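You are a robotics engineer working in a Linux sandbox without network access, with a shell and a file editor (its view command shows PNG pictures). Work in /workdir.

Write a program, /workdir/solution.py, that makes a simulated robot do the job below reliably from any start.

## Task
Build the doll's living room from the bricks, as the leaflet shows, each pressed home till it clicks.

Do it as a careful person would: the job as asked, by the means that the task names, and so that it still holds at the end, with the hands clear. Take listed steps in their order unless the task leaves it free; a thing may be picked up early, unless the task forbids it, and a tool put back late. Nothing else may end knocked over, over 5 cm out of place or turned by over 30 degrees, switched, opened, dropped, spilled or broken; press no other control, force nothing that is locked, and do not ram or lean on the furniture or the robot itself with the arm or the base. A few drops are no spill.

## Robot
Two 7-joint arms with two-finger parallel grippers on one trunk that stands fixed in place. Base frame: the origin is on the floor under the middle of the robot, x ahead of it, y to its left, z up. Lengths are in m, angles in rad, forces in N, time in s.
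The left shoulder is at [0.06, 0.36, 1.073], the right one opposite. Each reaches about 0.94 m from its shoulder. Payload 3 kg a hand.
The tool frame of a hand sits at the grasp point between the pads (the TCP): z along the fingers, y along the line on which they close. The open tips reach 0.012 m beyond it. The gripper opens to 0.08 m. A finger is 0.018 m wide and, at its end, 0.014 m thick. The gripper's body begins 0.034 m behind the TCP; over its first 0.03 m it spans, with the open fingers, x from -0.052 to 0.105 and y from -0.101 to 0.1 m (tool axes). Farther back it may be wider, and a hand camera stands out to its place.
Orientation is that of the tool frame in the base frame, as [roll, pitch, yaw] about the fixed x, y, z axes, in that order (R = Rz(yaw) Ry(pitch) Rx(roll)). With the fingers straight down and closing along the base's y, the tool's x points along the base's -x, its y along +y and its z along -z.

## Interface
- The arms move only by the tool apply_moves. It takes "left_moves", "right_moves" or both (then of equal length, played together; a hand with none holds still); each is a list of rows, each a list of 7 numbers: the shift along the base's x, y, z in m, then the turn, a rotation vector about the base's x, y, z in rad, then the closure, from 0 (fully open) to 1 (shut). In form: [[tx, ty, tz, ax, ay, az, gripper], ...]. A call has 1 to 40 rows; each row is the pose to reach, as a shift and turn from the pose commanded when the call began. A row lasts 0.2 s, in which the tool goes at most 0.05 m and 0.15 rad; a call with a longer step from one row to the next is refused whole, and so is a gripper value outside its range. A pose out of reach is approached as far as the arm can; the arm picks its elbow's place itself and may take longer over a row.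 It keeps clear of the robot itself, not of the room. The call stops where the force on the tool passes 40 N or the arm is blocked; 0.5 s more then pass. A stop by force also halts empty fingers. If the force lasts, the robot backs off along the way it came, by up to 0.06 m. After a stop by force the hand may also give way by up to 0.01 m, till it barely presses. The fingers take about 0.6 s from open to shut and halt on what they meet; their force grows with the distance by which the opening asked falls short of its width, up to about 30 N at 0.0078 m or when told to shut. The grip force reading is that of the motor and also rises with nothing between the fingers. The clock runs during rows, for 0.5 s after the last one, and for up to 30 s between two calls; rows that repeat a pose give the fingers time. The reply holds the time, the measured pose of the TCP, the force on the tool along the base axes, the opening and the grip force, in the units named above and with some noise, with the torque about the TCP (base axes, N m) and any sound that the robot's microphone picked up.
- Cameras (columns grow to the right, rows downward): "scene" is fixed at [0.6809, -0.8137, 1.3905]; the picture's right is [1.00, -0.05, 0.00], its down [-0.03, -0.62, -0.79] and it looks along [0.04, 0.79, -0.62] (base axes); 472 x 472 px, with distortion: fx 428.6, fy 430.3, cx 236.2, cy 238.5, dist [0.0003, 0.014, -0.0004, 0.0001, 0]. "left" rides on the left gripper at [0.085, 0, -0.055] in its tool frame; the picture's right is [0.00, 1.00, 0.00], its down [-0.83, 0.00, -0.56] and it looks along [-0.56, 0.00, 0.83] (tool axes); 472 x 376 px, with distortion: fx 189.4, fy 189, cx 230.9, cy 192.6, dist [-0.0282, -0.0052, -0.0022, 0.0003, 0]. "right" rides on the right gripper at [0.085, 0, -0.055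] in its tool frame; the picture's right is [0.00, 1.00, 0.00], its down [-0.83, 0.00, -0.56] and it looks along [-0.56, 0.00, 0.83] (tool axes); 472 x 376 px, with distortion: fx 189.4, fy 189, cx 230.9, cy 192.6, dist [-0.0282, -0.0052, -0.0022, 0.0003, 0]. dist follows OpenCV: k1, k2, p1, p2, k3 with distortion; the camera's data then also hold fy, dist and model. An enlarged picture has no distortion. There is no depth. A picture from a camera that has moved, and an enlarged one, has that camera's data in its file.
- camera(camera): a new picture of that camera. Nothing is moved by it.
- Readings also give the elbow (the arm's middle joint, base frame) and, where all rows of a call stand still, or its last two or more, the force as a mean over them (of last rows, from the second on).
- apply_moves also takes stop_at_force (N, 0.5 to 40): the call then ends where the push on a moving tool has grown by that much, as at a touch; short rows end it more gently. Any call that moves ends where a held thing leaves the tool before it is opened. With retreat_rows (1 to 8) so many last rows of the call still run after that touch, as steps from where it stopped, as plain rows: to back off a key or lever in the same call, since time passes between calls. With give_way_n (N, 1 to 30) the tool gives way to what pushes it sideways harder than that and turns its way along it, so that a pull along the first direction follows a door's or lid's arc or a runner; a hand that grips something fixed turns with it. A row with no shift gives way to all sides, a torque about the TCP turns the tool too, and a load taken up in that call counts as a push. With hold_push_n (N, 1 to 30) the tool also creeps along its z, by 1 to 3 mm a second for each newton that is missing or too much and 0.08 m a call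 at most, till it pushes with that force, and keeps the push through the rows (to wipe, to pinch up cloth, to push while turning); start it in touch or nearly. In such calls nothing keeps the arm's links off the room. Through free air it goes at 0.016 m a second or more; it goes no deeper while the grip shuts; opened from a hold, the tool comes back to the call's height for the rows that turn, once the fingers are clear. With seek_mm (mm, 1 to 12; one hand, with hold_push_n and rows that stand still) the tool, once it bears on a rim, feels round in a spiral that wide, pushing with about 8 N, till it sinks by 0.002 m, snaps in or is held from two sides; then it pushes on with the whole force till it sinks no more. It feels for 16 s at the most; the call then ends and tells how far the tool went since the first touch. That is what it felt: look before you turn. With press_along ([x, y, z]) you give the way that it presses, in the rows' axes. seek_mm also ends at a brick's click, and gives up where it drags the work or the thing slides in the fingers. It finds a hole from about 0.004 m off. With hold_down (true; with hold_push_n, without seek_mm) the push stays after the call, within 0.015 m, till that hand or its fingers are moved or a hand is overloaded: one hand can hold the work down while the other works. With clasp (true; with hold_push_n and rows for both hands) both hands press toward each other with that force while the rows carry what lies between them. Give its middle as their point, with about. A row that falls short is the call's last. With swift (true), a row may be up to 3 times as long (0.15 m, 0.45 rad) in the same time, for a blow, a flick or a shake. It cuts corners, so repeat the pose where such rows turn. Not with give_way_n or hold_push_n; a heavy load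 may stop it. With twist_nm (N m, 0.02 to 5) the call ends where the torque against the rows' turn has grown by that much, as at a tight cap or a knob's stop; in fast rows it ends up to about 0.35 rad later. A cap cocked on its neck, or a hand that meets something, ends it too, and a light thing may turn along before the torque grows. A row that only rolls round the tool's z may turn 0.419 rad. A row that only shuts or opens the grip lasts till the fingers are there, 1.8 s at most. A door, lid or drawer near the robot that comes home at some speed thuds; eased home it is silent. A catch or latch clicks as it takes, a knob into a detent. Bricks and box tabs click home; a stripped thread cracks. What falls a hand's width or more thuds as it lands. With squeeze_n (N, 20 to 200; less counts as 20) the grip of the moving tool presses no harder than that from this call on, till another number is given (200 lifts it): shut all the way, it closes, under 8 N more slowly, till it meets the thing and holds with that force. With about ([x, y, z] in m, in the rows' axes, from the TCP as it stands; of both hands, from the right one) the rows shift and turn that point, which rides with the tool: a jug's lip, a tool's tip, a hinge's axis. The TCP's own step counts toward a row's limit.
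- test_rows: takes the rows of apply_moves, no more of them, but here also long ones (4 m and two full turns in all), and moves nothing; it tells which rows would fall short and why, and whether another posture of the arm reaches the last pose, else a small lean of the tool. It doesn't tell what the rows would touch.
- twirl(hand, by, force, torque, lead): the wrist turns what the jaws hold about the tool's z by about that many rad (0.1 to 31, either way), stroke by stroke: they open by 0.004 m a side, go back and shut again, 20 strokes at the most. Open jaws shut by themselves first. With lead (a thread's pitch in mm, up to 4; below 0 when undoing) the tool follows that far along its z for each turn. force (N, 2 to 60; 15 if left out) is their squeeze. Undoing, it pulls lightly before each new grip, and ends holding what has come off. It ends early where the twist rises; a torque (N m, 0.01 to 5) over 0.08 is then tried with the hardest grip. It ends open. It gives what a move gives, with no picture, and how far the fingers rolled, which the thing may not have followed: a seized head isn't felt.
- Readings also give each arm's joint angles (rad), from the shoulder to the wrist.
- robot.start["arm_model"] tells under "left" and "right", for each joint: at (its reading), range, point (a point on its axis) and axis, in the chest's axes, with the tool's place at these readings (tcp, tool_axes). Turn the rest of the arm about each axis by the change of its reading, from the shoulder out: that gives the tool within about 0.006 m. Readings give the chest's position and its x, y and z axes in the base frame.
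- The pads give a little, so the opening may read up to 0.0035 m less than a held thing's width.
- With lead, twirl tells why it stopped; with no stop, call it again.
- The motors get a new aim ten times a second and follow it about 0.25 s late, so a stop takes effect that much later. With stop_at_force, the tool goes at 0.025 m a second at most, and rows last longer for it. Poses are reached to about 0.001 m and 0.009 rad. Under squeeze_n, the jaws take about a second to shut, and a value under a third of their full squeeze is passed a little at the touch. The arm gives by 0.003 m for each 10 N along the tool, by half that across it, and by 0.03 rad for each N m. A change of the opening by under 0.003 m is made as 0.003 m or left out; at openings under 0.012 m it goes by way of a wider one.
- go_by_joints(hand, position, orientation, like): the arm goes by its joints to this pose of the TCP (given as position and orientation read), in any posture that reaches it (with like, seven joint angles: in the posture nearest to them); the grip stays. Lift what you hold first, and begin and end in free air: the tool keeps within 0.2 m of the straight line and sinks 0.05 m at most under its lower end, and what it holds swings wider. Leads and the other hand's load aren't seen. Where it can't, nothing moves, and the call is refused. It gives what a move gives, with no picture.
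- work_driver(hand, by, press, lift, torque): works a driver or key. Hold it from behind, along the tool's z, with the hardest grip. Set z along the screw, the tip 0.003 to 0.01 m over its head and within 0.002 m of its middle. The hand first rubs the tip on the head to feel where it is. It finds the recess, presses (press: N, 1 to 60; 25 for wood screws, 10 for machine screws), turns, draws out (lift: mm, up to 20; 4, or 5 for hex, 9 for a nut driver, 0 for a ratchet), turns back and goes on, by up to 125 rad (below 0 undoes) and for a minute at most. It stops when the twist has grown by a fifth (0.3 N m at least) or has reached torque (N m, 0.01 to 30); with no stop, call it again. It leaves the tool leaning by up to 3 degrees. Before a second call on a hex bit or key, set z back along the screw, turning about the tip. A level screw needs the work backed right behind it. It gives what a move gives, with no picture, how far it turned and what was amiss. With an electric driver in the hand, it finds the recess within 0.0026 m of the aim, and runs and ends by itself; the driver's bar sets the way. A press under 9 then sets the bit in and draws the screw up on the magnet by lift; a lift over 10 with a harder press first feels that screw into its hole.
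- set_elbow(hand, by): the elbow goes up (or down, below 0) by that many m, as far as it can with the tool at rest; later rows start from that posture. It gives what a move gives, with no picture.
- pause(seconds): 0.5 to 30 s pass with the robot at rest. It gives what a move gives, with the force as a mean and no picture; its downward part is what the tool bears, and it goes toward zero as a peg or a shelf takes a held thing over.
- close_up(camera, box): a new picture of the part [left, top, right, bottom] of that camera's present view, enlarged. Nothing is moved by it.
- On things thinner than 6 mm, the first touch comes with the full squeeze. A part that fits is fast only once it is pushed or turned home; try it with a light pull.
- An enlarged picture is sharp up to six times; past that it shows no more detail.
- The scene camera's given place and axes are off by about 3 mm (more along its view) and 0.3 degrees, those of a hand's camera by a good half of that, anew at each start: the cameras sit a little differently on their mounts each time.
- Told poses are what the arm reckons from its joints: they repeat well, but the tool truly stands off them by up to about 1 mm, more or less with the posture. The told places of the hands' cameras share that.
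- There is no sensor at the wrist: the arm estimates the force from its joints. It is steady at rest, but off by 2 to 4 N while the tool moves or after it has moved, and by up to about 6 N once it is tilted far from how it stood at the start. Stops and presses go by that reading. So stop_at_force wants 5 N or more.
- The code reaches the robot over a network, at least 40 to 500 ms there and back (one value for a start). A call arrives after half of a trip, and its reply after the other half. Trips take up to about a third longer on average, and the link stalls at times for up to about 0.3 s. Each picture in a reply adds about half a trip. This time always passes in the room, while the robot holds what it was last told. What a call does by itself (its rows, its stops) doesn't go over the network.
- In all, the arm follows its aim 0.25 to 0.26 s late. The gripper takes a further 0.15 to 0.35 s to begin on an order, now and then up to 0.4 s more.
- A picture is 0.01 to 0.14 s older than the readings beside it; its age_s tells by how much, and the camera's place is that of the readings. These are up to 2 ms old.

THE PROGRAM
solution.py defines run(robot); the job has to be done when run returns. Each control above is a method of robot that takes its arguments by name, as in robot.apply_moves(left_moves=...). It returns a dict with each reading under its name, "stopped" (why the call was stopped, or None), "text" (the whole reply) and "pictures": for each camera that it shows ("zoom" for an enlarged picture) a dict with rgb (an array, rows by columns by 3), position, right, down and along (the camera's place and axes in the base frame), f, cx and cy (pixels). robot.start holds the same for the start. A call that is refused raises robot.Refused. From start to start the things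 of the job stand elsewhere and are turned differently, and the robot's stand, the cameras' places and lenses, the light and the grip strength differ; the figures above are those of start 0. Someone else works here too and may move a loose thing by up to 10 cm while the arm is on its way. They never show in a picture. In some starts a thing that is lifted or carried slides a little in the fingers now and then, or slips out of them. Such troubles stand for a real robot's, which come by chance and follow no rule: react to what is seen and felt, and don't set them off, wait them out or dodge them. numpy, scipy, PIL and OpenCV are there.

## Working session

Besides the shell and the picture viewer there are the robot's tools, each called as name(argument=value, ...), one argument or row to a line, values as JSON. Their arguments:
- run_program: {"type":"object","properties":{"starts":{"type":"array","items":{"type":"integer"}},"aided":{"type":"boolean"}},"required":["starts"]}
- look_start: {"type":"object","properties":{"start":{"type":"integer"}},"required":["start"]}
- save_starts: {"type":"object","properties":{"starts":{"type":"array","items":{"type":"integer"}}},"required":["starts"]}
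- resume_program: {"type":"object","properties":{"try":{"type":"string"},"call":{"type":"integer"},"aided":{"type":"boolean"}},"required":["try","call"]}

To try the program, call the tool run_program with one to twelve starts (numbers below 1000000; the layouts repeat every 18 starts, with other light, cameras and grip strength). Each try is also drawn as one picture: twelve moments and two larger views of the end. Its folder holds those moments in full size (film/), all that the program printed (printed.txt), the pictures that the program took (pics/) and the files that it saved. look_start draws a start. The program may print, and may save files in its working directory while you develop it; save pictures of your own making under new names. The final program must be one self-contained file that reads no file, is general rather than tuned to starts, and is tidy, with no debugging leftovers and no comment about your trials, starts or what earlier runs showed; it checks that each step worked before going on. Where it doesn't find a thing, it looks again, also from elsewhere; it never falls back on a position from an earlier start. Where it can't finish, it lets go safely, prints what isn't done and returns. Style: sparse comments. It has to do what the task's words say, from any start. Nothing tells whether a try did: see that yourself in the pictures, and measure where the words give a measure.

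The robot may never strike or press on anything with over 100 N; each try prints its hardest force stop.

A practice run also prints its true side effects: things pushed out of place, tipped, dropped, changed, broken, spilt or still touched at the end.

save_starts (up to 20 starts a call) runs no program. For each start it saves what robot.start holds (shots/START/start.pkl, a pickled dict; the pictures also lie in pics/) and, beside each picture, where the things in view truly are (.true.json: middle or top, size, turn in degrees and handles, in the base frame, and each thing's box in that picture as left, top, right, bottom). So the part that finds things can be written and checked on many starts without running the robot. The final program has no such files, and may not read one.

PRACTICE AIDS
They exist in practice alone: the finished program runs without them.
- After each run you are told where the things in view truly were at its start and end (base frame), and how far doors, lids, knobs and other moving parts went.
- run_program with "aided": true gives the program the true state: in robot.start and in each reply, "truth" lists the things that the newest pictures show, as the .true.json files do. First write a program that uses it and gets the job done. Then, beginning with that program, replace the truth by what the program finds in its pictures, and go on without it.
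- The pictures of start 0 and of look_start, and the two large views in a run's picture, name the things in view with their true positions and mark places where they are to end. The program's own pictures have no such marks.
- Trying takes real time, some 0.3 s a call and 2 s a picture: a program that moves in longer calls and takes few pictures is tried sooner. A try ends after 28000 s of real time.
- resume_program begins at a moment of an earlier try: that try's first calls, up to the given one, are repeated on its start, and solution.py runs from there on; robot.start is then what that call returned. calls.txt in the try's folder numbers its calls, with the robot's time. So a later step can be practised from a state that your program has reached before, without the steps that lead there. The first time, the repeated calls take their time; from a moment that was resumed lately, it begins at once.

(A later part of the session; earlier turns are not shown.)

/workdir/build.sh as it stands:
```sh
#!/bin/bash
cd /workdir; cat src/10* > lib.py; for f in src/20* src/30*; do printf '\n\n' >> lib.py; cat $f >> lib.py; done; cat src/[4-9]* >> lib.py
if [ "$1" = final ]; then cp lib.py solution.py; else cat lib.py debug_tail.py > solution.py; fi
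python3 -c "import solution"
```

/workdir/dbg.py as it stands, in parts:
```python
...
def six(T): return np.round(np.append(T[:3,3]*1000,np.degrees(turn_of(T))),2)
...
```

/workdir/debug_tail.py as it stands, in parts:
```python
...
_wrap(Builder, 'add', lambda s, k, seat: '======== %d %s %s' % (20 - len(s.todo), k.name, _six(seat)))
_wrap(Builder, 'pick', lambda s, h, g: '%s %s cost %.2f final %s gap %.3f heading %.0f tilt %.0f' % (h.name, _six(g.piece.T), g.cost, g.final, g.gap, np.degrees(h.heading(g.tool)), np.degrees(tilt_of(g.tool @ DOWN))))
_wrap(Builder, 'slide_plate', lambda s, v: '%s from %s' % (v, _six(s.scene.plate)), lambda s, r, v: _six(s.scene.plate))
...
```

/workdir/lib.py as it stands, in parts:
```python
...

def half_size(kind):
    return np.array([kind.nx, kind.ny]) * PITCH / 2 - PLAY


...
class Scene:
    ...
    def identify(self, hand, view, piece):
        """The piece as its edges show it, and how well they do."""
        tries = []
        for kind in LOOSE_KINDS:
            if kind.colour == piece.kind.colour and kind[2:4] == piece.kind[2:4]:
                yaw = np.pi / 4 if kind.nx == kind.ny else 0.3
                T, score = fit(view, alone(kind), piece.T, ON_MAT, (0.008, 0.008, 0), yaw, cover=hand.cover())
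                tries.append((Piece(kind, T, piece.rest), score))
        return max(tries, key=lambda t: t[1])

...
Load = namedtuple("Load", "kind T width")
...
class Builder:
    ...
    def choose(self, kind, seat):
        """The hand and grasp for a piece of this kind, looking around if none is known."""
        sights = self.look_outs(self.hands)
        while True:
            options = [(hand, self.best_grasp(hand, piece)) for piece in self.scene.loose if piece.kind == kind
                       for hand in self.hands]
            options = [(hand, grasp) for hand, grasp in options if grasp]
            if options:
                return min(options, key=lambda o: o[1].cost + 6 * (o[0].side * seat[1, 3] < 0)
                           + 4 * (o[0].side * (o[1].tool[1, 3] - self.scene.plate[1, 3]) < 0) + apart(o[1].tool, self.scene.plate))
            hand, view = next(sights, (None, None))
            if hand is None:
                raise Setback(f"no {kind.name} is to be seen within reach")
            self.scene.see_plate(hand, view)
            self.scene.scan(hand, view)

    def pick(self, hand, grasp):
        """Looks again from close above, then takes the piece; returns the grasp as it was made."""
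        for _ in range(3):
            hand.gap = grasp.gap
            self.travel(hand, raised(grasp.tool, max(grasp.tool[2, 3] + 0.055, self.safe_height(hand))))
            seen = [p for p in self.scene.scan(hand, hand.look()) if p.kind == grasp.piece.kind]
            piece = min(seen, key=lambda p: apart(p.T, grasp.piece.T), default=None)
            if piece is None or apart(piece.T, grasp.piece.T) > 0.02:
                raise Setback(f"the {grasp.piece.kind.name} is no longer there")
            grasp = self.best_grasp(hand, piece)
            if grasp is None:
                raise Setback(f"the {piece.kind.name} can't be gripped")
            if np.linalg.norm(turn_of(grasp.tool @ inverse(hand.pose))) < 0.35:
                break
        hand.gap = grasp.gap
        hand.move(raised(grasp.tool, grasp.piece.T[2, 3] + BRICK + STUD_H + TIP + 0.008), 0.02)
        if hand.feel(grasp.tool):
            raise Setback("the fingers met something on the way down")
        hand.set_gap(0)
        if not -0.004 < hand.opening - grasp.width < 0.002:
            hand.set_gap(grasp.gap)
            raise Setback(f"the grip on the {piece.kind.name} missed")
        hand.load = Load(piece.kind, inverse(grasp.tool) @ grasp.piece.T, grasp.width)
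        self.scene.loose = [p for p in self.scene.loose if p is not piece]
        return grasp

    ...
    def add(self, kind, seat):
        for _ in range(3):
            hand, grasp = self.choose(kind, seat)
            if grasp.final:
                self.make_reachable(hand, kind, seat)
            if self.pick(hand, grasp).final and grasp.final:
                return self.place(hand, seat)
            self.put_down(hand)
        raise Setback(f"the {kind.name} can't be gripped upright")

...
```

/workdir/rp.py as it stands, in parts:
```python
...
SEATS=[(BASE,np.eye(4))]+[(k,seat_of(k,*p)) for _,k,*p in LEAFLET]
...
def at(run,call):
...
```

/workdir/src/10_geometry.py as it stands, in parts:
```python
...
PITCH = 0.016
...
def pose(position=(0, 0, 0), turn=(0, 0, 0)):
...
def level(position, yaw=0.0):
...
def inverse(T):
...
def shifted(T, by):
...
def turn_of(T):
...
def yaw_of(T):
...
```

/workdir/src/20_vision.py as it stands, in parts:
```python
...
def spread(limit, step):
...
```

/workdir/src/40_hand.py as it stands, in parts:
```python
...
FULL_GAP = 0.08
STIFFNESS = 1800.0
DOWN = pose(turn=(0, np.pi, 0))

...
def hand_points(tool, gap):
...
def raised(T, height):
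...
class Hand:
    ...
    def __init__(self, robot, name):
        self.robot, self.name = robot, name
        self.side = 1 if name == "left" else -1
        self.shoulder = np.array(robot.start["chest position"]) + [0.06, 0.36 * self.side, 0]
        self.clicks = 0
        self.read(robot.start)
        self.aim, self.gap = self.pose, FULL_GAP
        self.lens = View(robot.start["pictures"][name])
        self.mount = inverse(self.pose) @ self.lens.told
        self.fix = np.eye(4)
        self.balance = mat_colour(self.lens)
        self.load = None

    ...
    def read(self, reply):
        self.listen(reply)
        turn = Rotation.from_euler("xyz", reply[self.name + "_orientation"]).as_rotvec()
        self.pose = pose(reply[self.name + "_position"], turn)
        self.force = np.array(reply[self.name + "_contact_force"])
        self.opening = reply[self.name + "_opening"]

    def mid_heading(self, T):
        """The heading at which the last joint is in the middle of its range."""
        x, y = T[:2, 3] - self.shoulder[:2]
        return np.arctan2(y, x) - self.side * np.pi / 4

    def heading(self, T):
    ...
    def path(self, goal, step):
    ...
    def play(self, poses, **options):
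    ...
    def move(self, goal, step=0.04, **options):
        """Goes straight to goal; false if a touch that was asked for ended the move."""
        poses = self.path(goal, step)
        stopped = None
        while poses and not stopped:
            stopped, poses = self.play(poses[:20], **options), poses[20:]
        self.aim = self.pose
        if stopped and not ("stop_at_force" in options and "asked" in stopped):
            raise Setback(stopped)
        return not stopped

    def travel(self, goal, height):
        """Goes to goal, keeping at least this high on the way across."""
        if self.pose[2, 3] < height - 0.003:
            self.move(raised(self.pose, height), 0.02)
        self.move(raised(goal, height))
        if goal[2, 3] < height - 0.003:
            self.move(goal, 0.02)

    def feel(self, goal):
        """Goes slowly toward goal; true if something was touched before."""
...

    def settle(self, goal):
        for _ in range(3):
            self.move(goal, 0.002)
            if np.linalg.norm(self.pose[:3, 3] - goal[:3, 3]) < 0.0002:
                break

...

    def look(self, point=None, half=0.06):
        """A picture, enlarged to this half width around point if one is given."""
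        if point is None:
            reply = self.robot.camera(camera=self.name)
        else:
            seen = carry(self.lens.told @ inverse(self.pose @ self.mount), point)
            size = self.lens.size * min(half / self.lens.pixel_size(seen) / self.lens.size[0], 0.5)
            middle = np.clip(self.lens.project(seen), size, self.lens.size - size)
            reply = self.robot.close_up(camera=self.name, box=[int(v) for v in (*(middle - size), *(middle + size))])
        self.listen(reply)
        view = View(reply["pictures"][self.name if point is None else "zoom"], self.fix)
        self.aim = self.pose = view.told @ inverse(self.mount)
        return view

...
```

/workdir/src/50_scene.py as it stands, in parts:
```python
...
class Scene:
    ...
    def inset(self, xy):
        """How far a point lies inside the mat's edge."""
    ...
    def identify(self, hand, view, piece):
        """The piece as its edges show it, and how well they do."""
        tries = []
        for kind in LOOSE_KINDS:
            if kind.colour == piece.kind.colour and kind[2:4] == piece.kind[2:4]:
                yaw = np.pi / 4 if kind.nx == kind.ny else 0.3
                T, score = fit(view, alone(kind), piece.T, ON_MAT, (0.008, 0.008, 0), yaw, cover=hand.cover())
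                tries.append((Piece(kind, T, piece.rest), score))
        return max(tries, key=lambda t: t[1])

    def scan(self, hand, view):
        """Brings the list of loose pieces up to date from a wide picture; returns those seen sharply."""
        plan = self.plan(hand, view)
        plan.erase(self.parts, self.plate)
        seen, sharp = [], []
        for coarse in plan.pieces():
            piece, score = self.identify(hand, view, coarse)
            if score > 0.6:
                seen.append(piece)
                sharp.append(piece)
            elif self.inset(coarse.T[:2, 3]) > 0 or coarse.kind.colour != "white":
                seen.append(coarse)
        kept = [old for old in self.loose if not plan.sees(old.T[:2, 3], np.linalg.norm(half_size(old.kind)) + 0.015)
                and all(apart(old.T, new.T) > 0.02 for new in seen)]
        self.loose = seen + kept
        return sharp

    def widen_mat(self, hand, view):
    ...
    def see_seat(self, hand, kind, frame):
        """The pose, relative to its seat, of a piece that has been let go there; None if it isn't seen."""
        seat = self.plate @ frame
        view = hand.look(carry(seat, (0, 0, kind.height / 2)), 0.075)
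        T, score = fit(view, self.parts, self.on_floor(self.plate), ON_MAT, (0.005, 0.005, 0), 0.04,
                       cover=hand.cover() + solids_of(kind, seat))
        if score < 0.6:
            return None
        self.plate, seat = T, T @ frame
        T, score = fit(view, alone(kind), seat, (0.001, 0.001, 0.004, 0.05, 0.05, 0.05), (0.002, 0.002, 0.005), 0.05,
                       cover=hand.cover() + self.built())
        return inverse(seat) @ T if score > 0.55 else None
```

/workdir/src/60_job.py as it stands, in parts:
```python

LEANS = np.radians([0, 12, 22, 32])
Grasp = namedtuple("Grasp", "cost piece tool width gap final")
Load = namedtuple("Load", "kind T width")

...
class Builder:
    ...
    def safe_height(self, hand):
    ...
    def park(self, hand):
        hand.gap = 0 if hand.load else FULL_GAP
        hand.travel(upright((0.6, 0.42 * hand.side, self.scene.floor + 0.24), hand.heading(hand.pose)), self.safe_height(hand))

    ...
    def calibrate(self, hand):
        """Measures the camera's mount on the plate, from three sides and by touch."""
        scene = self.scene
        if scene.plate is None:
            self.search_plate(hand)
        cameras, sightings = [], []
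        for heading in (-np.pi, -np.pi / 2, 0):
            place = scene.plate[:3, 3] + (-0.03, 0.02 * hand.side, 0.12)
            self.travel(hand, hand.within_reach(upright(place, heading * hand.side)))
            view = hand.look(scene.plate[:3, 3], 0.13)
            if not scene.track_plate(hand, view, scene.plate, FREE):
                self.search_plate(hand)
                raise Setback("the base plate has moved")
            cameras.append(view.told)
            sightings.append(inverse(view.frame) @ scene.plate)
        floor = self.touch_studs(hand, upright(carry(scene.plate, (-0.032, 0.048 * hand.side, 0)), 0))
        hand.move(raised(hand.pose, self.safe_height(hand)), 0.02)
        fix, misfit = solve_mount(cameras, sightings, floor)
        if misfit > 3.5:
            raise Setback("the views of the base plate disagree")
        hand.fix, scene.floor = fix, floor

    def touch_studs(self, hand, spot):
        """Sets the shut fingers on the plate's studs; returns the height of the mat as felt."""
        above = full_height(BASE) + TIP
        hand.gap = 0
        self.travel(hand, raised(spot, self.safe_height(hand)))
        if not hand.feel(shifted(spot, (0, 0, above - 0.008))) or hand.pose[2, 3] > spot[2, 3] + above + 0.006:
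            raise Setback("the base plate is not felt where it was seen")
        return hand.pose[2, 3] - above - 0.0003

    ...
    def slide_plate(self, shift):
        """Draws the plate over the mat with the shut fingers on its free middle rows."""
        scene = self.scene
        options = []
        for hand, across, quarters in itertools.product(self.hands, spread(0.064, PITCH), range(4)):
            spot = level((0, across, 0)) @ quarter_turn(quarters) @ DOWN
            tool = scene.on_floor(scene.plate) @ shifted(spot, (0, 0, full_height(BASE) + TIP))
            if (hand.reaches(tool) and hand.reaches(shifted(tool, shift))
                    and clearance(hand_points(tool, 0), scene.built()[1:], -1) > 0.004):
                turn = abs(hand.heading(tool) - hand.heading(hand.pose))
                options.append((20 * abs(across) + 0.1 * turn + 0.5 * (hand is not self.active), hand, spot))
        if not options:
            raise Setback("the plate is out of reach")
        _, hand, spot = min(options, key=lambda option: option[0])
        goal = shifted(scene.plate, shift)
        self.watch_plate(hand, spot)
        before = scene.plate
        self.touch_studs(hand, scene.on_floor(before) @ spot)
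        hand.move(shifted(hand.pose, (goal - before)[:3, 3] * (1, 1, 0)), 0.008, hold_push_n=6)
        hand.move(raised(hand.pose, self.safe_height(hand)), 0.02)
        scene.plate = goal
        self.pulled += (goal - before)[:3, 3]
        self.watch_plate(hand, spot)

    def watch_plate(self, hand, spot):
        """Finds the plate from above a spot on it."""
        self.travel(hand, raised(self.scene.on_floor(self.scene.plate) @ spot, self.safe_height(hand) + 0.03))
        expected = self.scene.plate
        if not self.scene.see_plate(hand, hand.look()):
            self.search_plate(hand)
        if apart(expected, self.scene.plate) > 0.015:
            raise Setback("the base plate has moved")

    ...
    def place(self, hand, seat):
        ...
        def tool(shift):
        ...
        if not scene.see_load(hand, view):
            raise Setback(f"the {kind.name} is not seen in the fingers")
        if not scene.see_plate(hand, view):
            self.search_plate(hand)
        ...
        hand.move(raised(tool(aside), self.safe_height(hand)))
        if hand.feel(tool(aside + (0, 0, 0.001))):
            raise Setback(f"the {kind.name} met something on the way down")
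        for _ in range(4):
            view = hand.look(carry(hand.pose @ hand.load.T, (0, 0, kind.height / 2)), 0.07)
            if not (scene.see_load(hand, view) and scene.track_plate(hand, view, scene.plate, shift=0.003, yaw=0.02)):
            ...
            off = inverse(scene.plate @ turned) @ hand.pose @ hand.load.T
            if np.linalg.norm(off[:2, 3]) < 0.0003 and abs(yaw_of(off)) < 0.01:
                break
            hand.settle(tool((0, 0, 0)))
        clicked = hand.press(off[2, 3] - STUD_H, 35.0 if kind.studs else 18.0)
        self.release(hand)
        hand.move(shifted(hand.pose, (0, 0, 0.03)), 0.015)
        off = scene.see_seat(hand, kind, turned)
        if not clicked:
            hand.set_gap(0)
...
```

View /workdir/v/a.png

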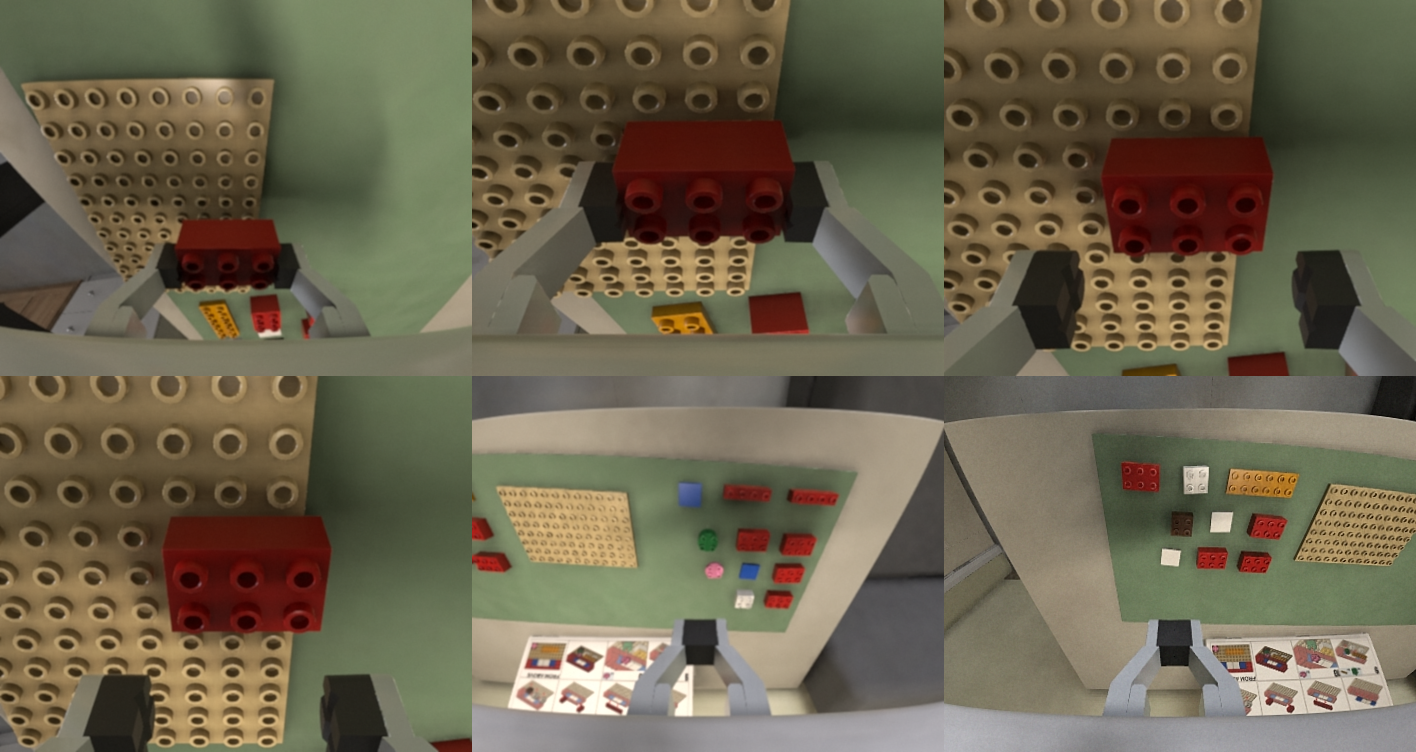

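```bash
cd /workdir && python3 - <<'EOF'
def sub(f,a,b,n=1):
    s=open(f).read(); assert a in s,(f,a); open(f,'w').write(s.replace(a,b) if n==0 else s.replace(a,b,n))
H='src/40_hand.py'; S='src/50_scene.py'; J='src/60_job.py'; V='src/20_vision.py'
sub(V,'< 20:','< 12:',0)
sub(H,'STIFFNESS = 1800.0\n','LENS_AT = (0.085, 0, -0.055)\nGIVE_UP, GIVE_OUT = 0.00064, 0.00013\n')
sub(H,'''        self.clicks = 0
        self.read(robot.start)''','''        self.clicks = 0
        self.skew = np.zeros(3)
        self.read(robot.start)''')
sub(H,'self.mount = inverse(self.pose) @ self.lens.told','self.mount = pose(LENS_AT, turn_of(inverse(self.pose) @ self.lens.told))')
sub(H,'pose(reply[self.name + "_position"], turn)','pose(reply[self.name + "_position"] + self.skew, turn)')
sub(H,'''        self.aim = self.pose
        if stopped and not''','''        self.aim = self.pose if stopped and turning else self.here()
        if stopped and not''')
sub(H,'''        poses = self.path(goal, step)
        stopped = None
''','''        poses = self.path(goal, step)
        turning = np.linalg.norm(turn_of(goal @ inverse(self.aim))) > 0.02
        stopped = None
''')
sub(H,'''    def mid_heading(self, T):''','''    def here(self):
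        """The measured place with the turn last asked for; chasing the measured turn makes the wrist hunt."""
        return pose(self.pose[:3, 3], turn_of(self.aim))

    def mid_heading(self, T):''')
sub(H,'''        if self.pose[2, 3] < height - 0.003:
            self.move(raised(self.pose, height), 0.02)
        self.move(raised(goal, height))''','''        self.rise(height)
        self.move(raised(goal, height))''')
sub(H,'''    def travel(self, goal, height):''','''    def rise(self, height):
        if self.pose[2, 3] < height - 0.005:
            self.move(raised(self.aim, height), 0.02)

    def travel(self, goal, height):''')
s=open(H).read(); a=s.index('    def settle'); b=s.index('    def look(')
s=s[:a]+'''    def nudge(self, shift, yaw=0.0, step=0.002):
        self.move(level(self.aim[:3, 3] + shift, yaw) @ pose(turn=turn_of(self.aim)), step)

    def set_gap(self, gap):
        self.gap = min(gap, FULL_GAP)
        self.play([self.aim] * 3)
        self.aim = self.here()

    def press(self, lead, most=35.0):
        """Pushes down harder and harder till it clicks, then eases off. lead is the free way before the touch."""
        clicks, rest, start = self.clicks, self.force[2], self.aim
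        out = start[:2, 3] - self.shoulder[:2]
        give = np.append(GIVE_OUT * out / np.linalg.norm(out), GIVE_UP)
        self.play(self.path(shifted(start, (0, 0, -lead)), 0.002))
        while self.clicks == clicks and start[2, 3] - self.aim[2, 3] < 0.04:
            missing = most - (self.force[2] - rest)
            if missing < 2 or self.play(self.path(shifted(self.aim, -min(missing, 8) * give), 0.002)):
                break
        self.move(self.here(), 0.004)
        return self.clicks > clicks

'''+s[b:]
s=s.replace('''        self.aim = self.pose = view.told @ inverse(self.mount)
''','''        tool = view.told @ inverse(self.mount)
        self.skew = self.skew + tool[:3, 3] - self.pose[:3, 3]
        self.pose = tool
        self.aim = self.here()
''')
open(H,'w').write(s)

sub(S,'return max(tries, key=lambda t: t[1])','return max(tries, key=lambda t: (t[1] - 0.35) * (3 if t[0].kind.studs else 1))')
sub(S,'''            if score > 0.6:
                seen.append(piece)
                sharp.append(piece)
            elif self.inset(coarse.T[:2, 3]) > 0 or coarse.kind.colour != "white":
                seen.append(coarse)
''','''            if score > 0.75 or self.inset(coarse.T[:2, 3]) > 0 or coarse.kind.colour != "white":
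                seen.append(piece if score > 0.4 else coarse)
                sharp += [piece] * int(score > 0.6)
''')
sub(S,'(0.001, 0.001, 0.004, 0.05, 0.05, 0.05), (0.002, 0.002, 0.005), 0.05,','(0.002, 0.002, 0.004, 0.05, 0.05, 0.05), (0.006, 0.006, 0.005), 0.05,')
sub(J,'hand.move(raised(hand.pose, self.safe_height(hand)), 0.02)','hand.rise(self.safe_height(hand))',0)
sub(J,'''        hand.gap = 0
        self.travel(hand, raised(spot''','''        hand.gap = SPREAD
        self.travel(hand, raised(spot''')
sub(J,'Sets the shut fingers','Sets the spread fingers')
sub(J,'with the shut fingers on','with the fingertips on')
sub(J,'(-0.032, 0.048 * hand.side, 0)), 0))','(-0.032, 0.048 * hand.side, 0)), yaw_of(scene.plate)))')
sub(J,'LEANS = np.radians([0, 12, 22, 32])\n','LEANS = np.radians([0, 12, 22, 32])\nSPREAD = 0.066\n')
sub(J,'spread(0.064, PITCH), range(4))','spread(0.048, PITCH), (0, 2))')
sub(J,'hand_points(tool, 0)','hand_points(tool, SPREAD)')
sub(J,'hand.move(shifted(hand.pose, (goal','hand.move(shifted(hand.aim, (goal')
sub(J,'''        """Finds the plate from above a spot on it."""
''','''        """Finds the plate from above a spot on it."""
        hand.gap = SPREAD
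''')
sub(J,'hand.heading(hand.pose)), self.safe','hand.heading(hand.aim)), self.safe')
sub(J,'''            if np.linalg.norm(off[:2, 3]) < 0.0003 and abs(yaw_of(off)) < 0.01:
                break
            hand.settle(tool((0, 0, 0)))
''','''            askew = abs(yaw_of(off)) > 0.009
            if np.linalg.norm(off[:2, 3]) < 0.0003 and not askew:
                break
            hand.nudge((scene.plate @ turned)[:3, :3] @ ((0, 0, hover) - off[:3, 3]), -yaw_of(off) * askew)
            off[2, 3] = hover
''')
sub(J,'for _ in range(4):\n            view = hand.look(carry','for _ in range(5):\n            view = hand.look(carry')
sub(J,'hand.move(shifted(hand.pose, (0, 0, 0.03)), 0.015)','hand.nudge((0, 0, 0.03), step=0.015)',0)
sub(J,'hand.feel(tool(aside + (0, 0, 0.001)))','hand.feel(tool(aside))')
EOF
cat > ed.py <<'EOF'
def sub(f,a,b,n=1):
    s=open(f).read(); assert a in s,(f,a); open(f,'w').write(s.replace(a,b) if n==0 else s.replace(a,b,n))
def between(f,a,b,new):
    s=open(f).read(); i=s.index(a); j=s.index(b,i) if b else len(s); open(f,'w').write(s[:i]+new+s[j:])
G='src/10_geometry.py'; V='src/20_vision.py'; C='src/30_colour.py'; H='src/40_hand.py'; S='src/50_scene.py'; J='src/60_job.py'; D='debug_tail.py'
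EOF
./build.sh; cat > t9.py <<'EOF'
from rp import *
for c in (19,32):
    sc,h,v=at('009_start11',c); sc.loose=[]; t=time.time()
    sc.widen_mat(h,v); sh=sc.scan(h,v)
    print([(p.kind.name,np.round(p.T[:2,3],3).tolist()) for p in sc.loose],len(sh),time.time()-t)
sc,h,v=at('009_start11',85); h.look=lambda *a:v
print(six(sc.see_seat(h,*SEATS[1])))
EOF
python3 t9.py; head -30 runs/009_start11/calls.txt | cut -c1-150
```

```text
[('red 2x3 brick', [0.674, -0.304]), ('red 2x3 brick', [0.745, -0.118]), ('red 2x3 brick', [0.801, -0.198]), ('red 2x3 brick', [0.81, -0.123]), ('white 2x2 brick', [0.679, -0.231]), ('white tile', [0.739, -0.188]), ('white tile', [0.802, -0.267]), ('brown 2x2 brick', [0.74, -0.249]), ('orange 2x6 plate', [0.684, -0.138])] 9 1.324279546737671
[('red 1x4 brick', [0.697, 0.323]), ('red 1x4 brick', [0.702, 0.416]), ('red 2x3 brick', [0.77, 0.34]), ('red 2x3 brick', [0.778, 0.414]), ('red 2x3 brick', [0.835, 0.414]), ('red 2x3 brick', [0.899, 0.41]), ('blue tile', [0.701, 0.243]), ('blue tile', [0.835, 0.345]), ('white tile', [0.91, 0.346]), ('green round brick', [0.77, 0.268]), ('pink round plate', [0.833, 0.281])] 7 0.9405755996704102
[ 4.88  0.28  3.25 -0.37  0.31  0.07]
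1 2.2 s apply_moves
2 4.4 s apply_moves
3 6.8 s apply_moves
4 7.1 s camera
5 9.5 s apply_moves
6 9.7 s camera
7 15.1 s apply_moves
8 16.9 s apply_moves
9 17.1 s close_up
10 21.9 s apply_moves
11 22.1 s close_up
12 27.0 s apply_moves
13 27.2 s close_up
14 30.0 s apply_moves
15 32.2 s apply_moves
16 33.8 s apply_moves
17 34.7 s apply_moves
18 37.7 s apply_moves
19 37.9 s camera
20 41.7 s apply_moves
21 46.5 s apply_moves
22 48.2 s apply_moves
23 48.4 s close_up
24 53.2 s apply_moves
25 53.4 s close_up
26 58.2 s apply_moves
27 58.5 s close_up
28 61.3 s apply_moves
29 63.8 s apply_moves
30 65.4 s apply_moves
```

```bash
cd /workdir && python3 - <<'EOF'
from ed import *
sub(G,'def half_size(kind):','''def alike(a, b):
    """Whether two kinds can be mistaken for each other from afar."""
    return (a.colour, a.nx, a.ny) == (b.colour, b.nx, b.ny)


def half_size(kind):''')
sub(S,'if kind.colour == piece.kind.colour and kind[2:4] == piece.kind[2:4]:','if alike(kind, piece.kind):')
sub(S,'(t[1] - 0.35) * (3 if t[0].kind.studs else 1))','(t[1] - 0.35) * (3 if t[0].kind.studs else 1) + 0.3 * (t[0].kind == piece.kind))')
sub(J,'''for piece in self.scene.loose if piece.kind == kind
''','''for piece in self.scene.loose if alike(piece.kind, kind)
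''')
sub(J,'o[1].cost + 6 * (o[0].side * seat[1, 3] < 0)','o[1].cost + 20 * (o[1].piece.kind != kind) + 6 * (o[0].side * seat[1, 3] < 0)')
sub(J,'def pick(self, hand, grasp):','def pick(self, hand, kind, grasp):')
sub(J,'if p.kind == grasp.piece.kind]','if p.kind == kind]')
sub(J,'the {grasp.piece.kind.name} is no longer','the {kind.name} is no longer')
sub(J,'{piece.kind.name}','{kind.name}',0)
sub(J,'Load(piece.kind,','Load(kind,')
sub(J,'self.pick(hand, grasp)','self.pick(hand, kind, grasp)')
sub(D,"lambda s, h, g:","lambda s, h, k, g:")
EOF
./build.sh; python3 t9.py
```

```text
[('red 2x3 brick', [0.674, -0.304]), ('red 2x3 brick', [0.745, -0.118]), ('red 2x3 brick', [0.801, -0.198]), ('red 2x3 brick', [0.81, -0.123]), ('white 2x2 brick', [0.679, -0.231]), ('white tile', [0.739, -0.188]), ('white tile', [0.802, -0.267]), ('brown 2x2 brick', [0.74, -0.249]), ('orange 2x6 plate', [0.684, -0.138])] 9 1.2612950801849365
[('red 1x4 brick', [0.697, 0.323]), ('red 1x4 brick', [0.702, 0.416]), ('red 2x3 brick', [0.77, 0.34]), ('red 2x3 brick', [0.778, 0.414]), ('red 2x3 brick', [0.835, 0.414]), ('red 2x3 brick', [0.899, 0.41]), ('blue tile', [0.701, 0.243]), ('blue tile', [0.835, 0.345]), ('white 2x2 brick', [0.899, 0.342]), ('green round brick', [0.77, 0.268]), ('pink round plate', [0.833, 0.281])] 6 0.9569647312164307
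[ 4.88  0.28  3.25 -0.37  0.31  0.07]
```

run_program(
  starts=[11,0,5,10],
)

```text
start 11: the program ran to its end; ended at 200 s after 112 calls; force stops 0; side effects: none; picture: runs/010_start11/film.png
truly, at the start (base frame, m): beige base plate middle [0.754, 0.053, 0.751], turned -94.0 degrees; red two-by-three brick middle [0.898, 0.411, 0.758], turned -94.0 degrees; red two-by-three brick middle [0.777, 0.415, 0.758], turned 88.0 degrees; red two-by-three brick middle [0.745, -0.117, 0.758], turned 84.0 degrees; red two-by-three brick middle [0.674, -0.302, 0.758], turned 85.0 degrees; red two-by-three brick middle [0.81, -0.122, 0.758], turned -94.0 degrees; red two-by-three brick middle [0.769, 0.34, 0.758], turned -92.0 degrees; blue two-by-two building tile middle [0.834, 0.346, 0.749], turned 84.0 degrees; white two-by-two building tile middle [0.739, -0.187, 0.749], turned -90.0 degrees; white two-by-two building tile middle [0.802, -0.266, 0.749], turned -97.0 degrees; blue two-by-two building tile middle [0.7, 0.243, 0.749], turned 86.0 degrees; red one-by-four brick middle [0.696, 0.322, 0.758], turned 86.0 degrees; red one-by-four brick middle [0.701, 0.416, 0.758], turned 87.0 degrees; red two-by-three brick middle [0.834, 0.414, 0.758], turned 90.0 degrees; red two-by-three brick middle [0.801, -0.196, 0.758], turned -92.0 degrees; white two-by-two brick middle [0.897, 0.342, 0.758], turned 87.0 degrees
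truly, at the end (base frame, m): beige base plate middle [0.693, 0.033, 0.751], turned -94.0 degrees; red two-by-three brick middle [0.898, 0.411, 0.758], turned -94.0 degrees; red two-by-three brick middle [0.777, 0.415, 0.758], turned 88.0 degrees; red two-by-three brick middle [0.731, 0.011, 0.768], turned 176.0 degrees; red two-by-three brick middle [0.674, -0.302, 0.758], turned 85.0 degrees; red two-by-three brick middle [0.81, -0.122, 0.758], turned -94.0 degrees; red two-by-three brick middle [0.769, 0.34, 0.758], turned -92.0 degrees; blue two-by-two building tile middle [0.835, 0.346, 0.749], turned 84.0 degrees; white two-by-two building tile middle [0.739, -0.187, 0.749], turned -90.0 degrees; white two-by-two building tile middle [0.802, -0.266, 0.749], turned -97.0 degrees; blue two-by-two building tile middle [0.7, 0.243, 0.749], turned 86.0 degrees; red one-by-four brick middle [0.696, 0.322, 0.758], turned 86.0 degrees; red one-by-four brick middle [0.701, 0.416, 0.758], turned 87.0 degrees; red two-by-three brick middle [0.734, 0.046, 0.764], turned -4.0 degrees; red two-by-three brick middle [0.801, -0.196, 0.758], turned -92.0 degrees; white two-by-two brick middle [0.897, 0.342, 0.758], turned 87.0 degrees
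 in build
    self.persist(self.add, *self.todo[0])
    ~~~~~~~~~~~~^^^^^^^^^^^^^^^^^^^^^^^^^
  File "solution.py", line 1288, in persist
    return step(*arguments)
  File "solution.py", line 1355, in g
    v = f(self, *a, **k)
  File "solution.py", line 1271, in add
    return self.place(hand, seat)
           ~~~~~~~~~~^^^^^^^^^^^^
  File "solution.py", line 1355, in g
    v = f(self, *a, **k)
  File "solution.py", line 1262, in place
    raise RuntimeError("no click")
RuntimeError: no click

sim 200 real 525

start 0: the program ran to its end; ended at 1153 s after 642 calls; force stops 0; side effects: none; picture: runs/010_start0/film.png
truly, at the start (base frame, m): beige base plate middle [0.751, -0.018, 0.751], turned -88.0 degrees; red two-by-three brick middle [0.859, 0.352, 0.758], turned -88.0 degrees; red two-by-three brick middle [0.738, 0.344, 0.758], turned 94.0 degrees; red two-by-three brick middle [0.759, -0.189, 0.758], turned 90.0 degrees; red two-by-three brick middle [0.707, -0.38, 0.758], turned 91.0 degrees; red two-by-three brick middle [0.824, -0.187, 0.758], turned -88.0 degrees; red two-by-three brick middle [0.737, 0.268, 0.758], turned -87.0 degrees; blue two-by-two building tile middle [0.802, 0.281, 0.749], turned 90.0 degrees; white two-by-two building tile middle [0.76, -0.258, 0.749], turned -84.0 degrees; white two-by-two building tile middle [0.831, -0.331, 0.749], turned -92.0 degrees; blue two-by-two building tile middle [0.679, 0.165, 0.749], turned 92.0 degrees; red one-by-four brick middle [0.667, 0.243, 0.758], turned 92.0 degrees; red one-by-four brick middle [0.663, 0.337, 0.758], turned 93.0 degrees; red two-by-three brick middle [0.795, 0.349, 0.758], turned 96.0 degrees; red two-by-three brick middle [0.823,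 -0.262, 0.758], turned -86.0 degrees; white two-by-two brick middle [0.865, 0.283, 0.758], turned 93.0 degrees
truly, at the end (base frame, m): beige base plate middle [0.74, -0.012, 0.751], turned -85.0 degrees; red two-by-three brick middle [0.773, 0.071, 0.783], turned 5.0 degrees; red two-by-three brick middle [0.776, 0.039, 0.764], turned -175.0 degrees; red two-by-three brick middle [0.781, -0.025, 0.764], turned -175.0 degrees; red two-by-three brick middle [0.786, -0.089, 0.783], turned -175.0 degrees; red two-by-three brick middle [0.784, -0.057, 0.764], turned 5.0 degrees; blue two-by-two building tile middle [0.768, 0.038, 0.775], turned 5.0 degrees; white two-by-two building tile middle [0.771, 0.006, 0.775], turned -85.0 degrees; white two-by-two building tile middle [0.773, -0.026, 0.775], turned -175.0 degrees; blue two-by-two building tile middle [0.776, -0.057, 0.775], turned 95.0 degrees; red one-by-four brick middle [0.799, -0.039, 0.783], turned 95.0 degrees; red one-by-four brick middle [0.793, 0.024, 0.783], turned 95.0 degrees; red two-by-three brick middle [0.779, 0.007, 0.764], turned 5.0 degrees; red two-by-three brick middle [0.786, -0.089, 0.764], turned 5.0 degrees; white two-by-two brick middle [0.704, 0.033, 0.764], turned 94.0 degrees; white two-by-two brick middle [0.709, -0.031, 0.764], turned 95.0 degrees
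not built: []
sim 1153 real 2448

start 5: the program ran to its end; ended at 647 s after 447 calls; force stops 0; side effects: none; picture: runs/010_start5/film.png
truly, at the start (base frame, m): beige base plate middle [0.751, -0.057, 0.751], turned -90.0 degrees; red two-by-three brick middle [0.872, 0.31, 0.758], turned -90.0 degrees; red two-by-three brick middle [0.75, 0.306, 0.758], turned 92.0 degrees; red two-by-three brick middle [0.754, -0.227, 0.758], turned 88.0 degrees; red two-by-three brick middle [0.695, -0.416, 0.758], turned 89.0 degrees; red two-by-three brick middle [0.819, -0.227, 0.758], turned -90.0 degrees; red two-by-three brick middle [0.747, 0.23, 0.758], turned -88.0 degrees; blue two-by-two building tile middle [0.812, 0.24, 0.749], turned 88.0 degrees; white two-by-two building tile middle [0.753, -0.297, 0.749], turned -86.0 degrees; white two-by-two building tile middle [0.821, -0.372, 0.749], turned -93.0 degrees; blue two-by-two building tile middle [0.685, 0.129, 0.749], turned 90.0 degrees; red one-by-four brick middle [0.676, 0.208, 0.758], turned 90.0 degrees; red one-by-four brick middle [0.674, 0.302, 0.758], turned 91.0 degrees; red two-by-three brick middle [0.807, 0.309, 0.758], turned 94.0 degrees; red two-by-three brick middle [0.815, -0.302, 0.758], turned -88.0 degrees; white two-by-two brick middle [0.875, 0.241, 0.758], turned 91.0 degrees
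truly, at the end (base frame, m): beige base plate middle [0.673, -0.011, 0.751], turned -96.0 degrees; red two-by-three brick middle [0.721, 0.064, 0.783], turned -6.0 degrees; red two-by-three brick middle [0.718, 0.033, 0.764], turned 174.0 degrees; red two-by-three brick middle [0.705, -0.095, 0.783], turned 174.0 degrees; red two-by-three brick middle [0.721, 0.064, 0.764], turned -6.0 degrees; blue two-by-two building tile middle [0.71, 0.033, 0.775], turned 174.0 degrees; white two-by-two building tile middle [0.707, 0.002, 0.775], turned -96.0 degrees; white two-by-two building tile middle [0.704, -0.03, 0.775], turned -96.0 degrees; blue two-by-two building tile middle [0.701, -0.062, 0.775], turned 84.0 degrees; red one-by-four brick middle [0.726, -0.049, 0.783], turned 84.0 degrees; red one-by-four brick middle [0.732, 0.015, 0.783], turned 84.0 degrees; red two-by-three brick middle [0.715, 0.001, 0.764], turned -6.0 degrees; red two-by-three brick middle [0.705, -0.095, 0.764], turned -6.0 degrees; white two-by-two brick middle [0.875, 0.241, 0.758], turned 91.0 degrees; white two-by-two brick middle [0.695, -0.344, 0.758], turned 96.0 degrees; brown two-by-two brick middle [0.758, -0.358, 0.758], turned 91.0 degrees
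trying again: the plate is out of reach
trying again: the plate is out of reach
trying again: the plate is out of reach
trying again: the plate is out of reach
trying again: the plate is out of reach
stopped: the plate is out of reach
not built: ['brown 2x2 brick', 'white 2x2 brick', 'white 2x2 brick', 'orange 2x6 plate', 'green round brick', 'pink round plate']
sim 647 real 1390

start 10: the program ran to its end; ended at 227 s after 88 calls; force stops 0; side effects: none; picture: runs/010_start10/film.png
truly, at the start (base frame, m): beige base plate middle [0.747, -0.043, 0.751], turned -90.0 degrees; red two-by-three brick middle [0.865, 0.324, 0.758], turned -90.0 degrees; red two-by-three brick middle [0.743, 0.32, 0.758], turned 93.0 degrees; red two-by-three brick middle [0.75, -0.213, 0.758], turned 88.0 degrees; red two-by-three brick middle [0.693, -0.402, 0.758], turned 90.0 degrees; red two-by-three brick middle [0.815, -0.213, 0.758], turned -90.0 degrees; red two-by-three brick middle [0.741, 0.244, 0.758], turned -88.0 degrees; blue two-by-two building tile middle [0.806, 0.255, 0.749], turned 88.0 degrees; white two-by-two building tile middle [0.75, -0.283, 0.749], turned -86.0 degrees; white two-by-two building tile middle [0.818, -0.357, 0.749], turned -93.0 degrees; blue two-by-two building tile middle [0.68, 0.143, 0.749], turned 91.0 degrees; red one-by-four brick middle [0.67, 0.221, 0.758], turned 91.0 degrees; red one-by-four brick middle [0.668, 0.315, 0.758], turned 92.0 degrees; red two-by-three brick middle [0.801, 0.323, 0.758], turned 95.0 degrees; red two-by-three brick middle [0.812, -0.288, 0.758], turned -88.0 degrees; white two-by-two brick middle [0.868, 0.256, 0.758], turned 91.0 degrees
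truly, at the end (base frame, m): beige base plate middle [0.83, -0.013, 0.751], turned -88.0 degrees; red two-by-three brick middle [0.865, 0.324, 0.758], turned -90.0 degrees; red two-by-three brick middle [0.743, 0.32, 0.758], turned 93.0 degrees; red two-by-three brick middle [0.75, -0.213, 0.758], turned 88.0 degrees; red two-by-three brick middle [0.693, -0.402, 0.758], turned 90.0 degrees; red two-by-three brick middle [0.815, -0.213, 0.758], turned -90.0 degrees; red two-by-three brick middle [0.741, 0.244, 0.758], turned -88.0 degrees; blue two-by-two building tile middle [0.806, 0.255, 0.749], turned 88.0 degrees; white two-by-two building tile middle [0.75, -0.283, 0.749], turned -86.0 degrees; white two-by-two building tile middle [0.818, -0.357, 0.749], turned -93.0 degrees; blue two-by-two building tile middle [0.68, 0.143, 0.749], turned 91.0 degrees; red one-by-four brick middle [0.67, 0.221, 0.758], turned 91.0 degrees; red one-by-four brick middle [0.668, 0.315, 0.758], turned 92.0 degrees; red two-by-three brick middle [0.801, 0.323, 0.758], turned 95.0 degrees; red two-by-three brick middle [0.812, -0.288, 0.758], turned -88.0 degrees; white two-by-two brick middle [0.868, 0.256, 0.758], turned 91.0 degrees
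trying again: the base plate is not felt where it was seen
trying again: the base plate has moved
trying again: the base plate is not felt where it was seen
trying again: the base plate is not felt where it was seen
trying again: the base plate is not felt where it was seen
trying again: the base plate is not felt where it was seen
trying again: the base plate is not felt where it was seen
stopped: the base plate is not felt where it was seen
not built: ['red 2x3 brick', 'red 2x3 brick', 'red 2x3 brick', 'red 2x3 brick', 'red 2x3 brick', 'red 2x3 brick', 'white tile', 'white tile', 'blue tile', 'blue tile', 'red 1x4 brick', 'red 1x4 brick', 'red 2x3 brick', 'red 2x3 brick', 'brown 2x2 brick', 'white 2x2 brick', 'white 2x2 brick', 'orange 2x6 plate', 'green round brick', 'pink round plate']
sim 227 real 254
```

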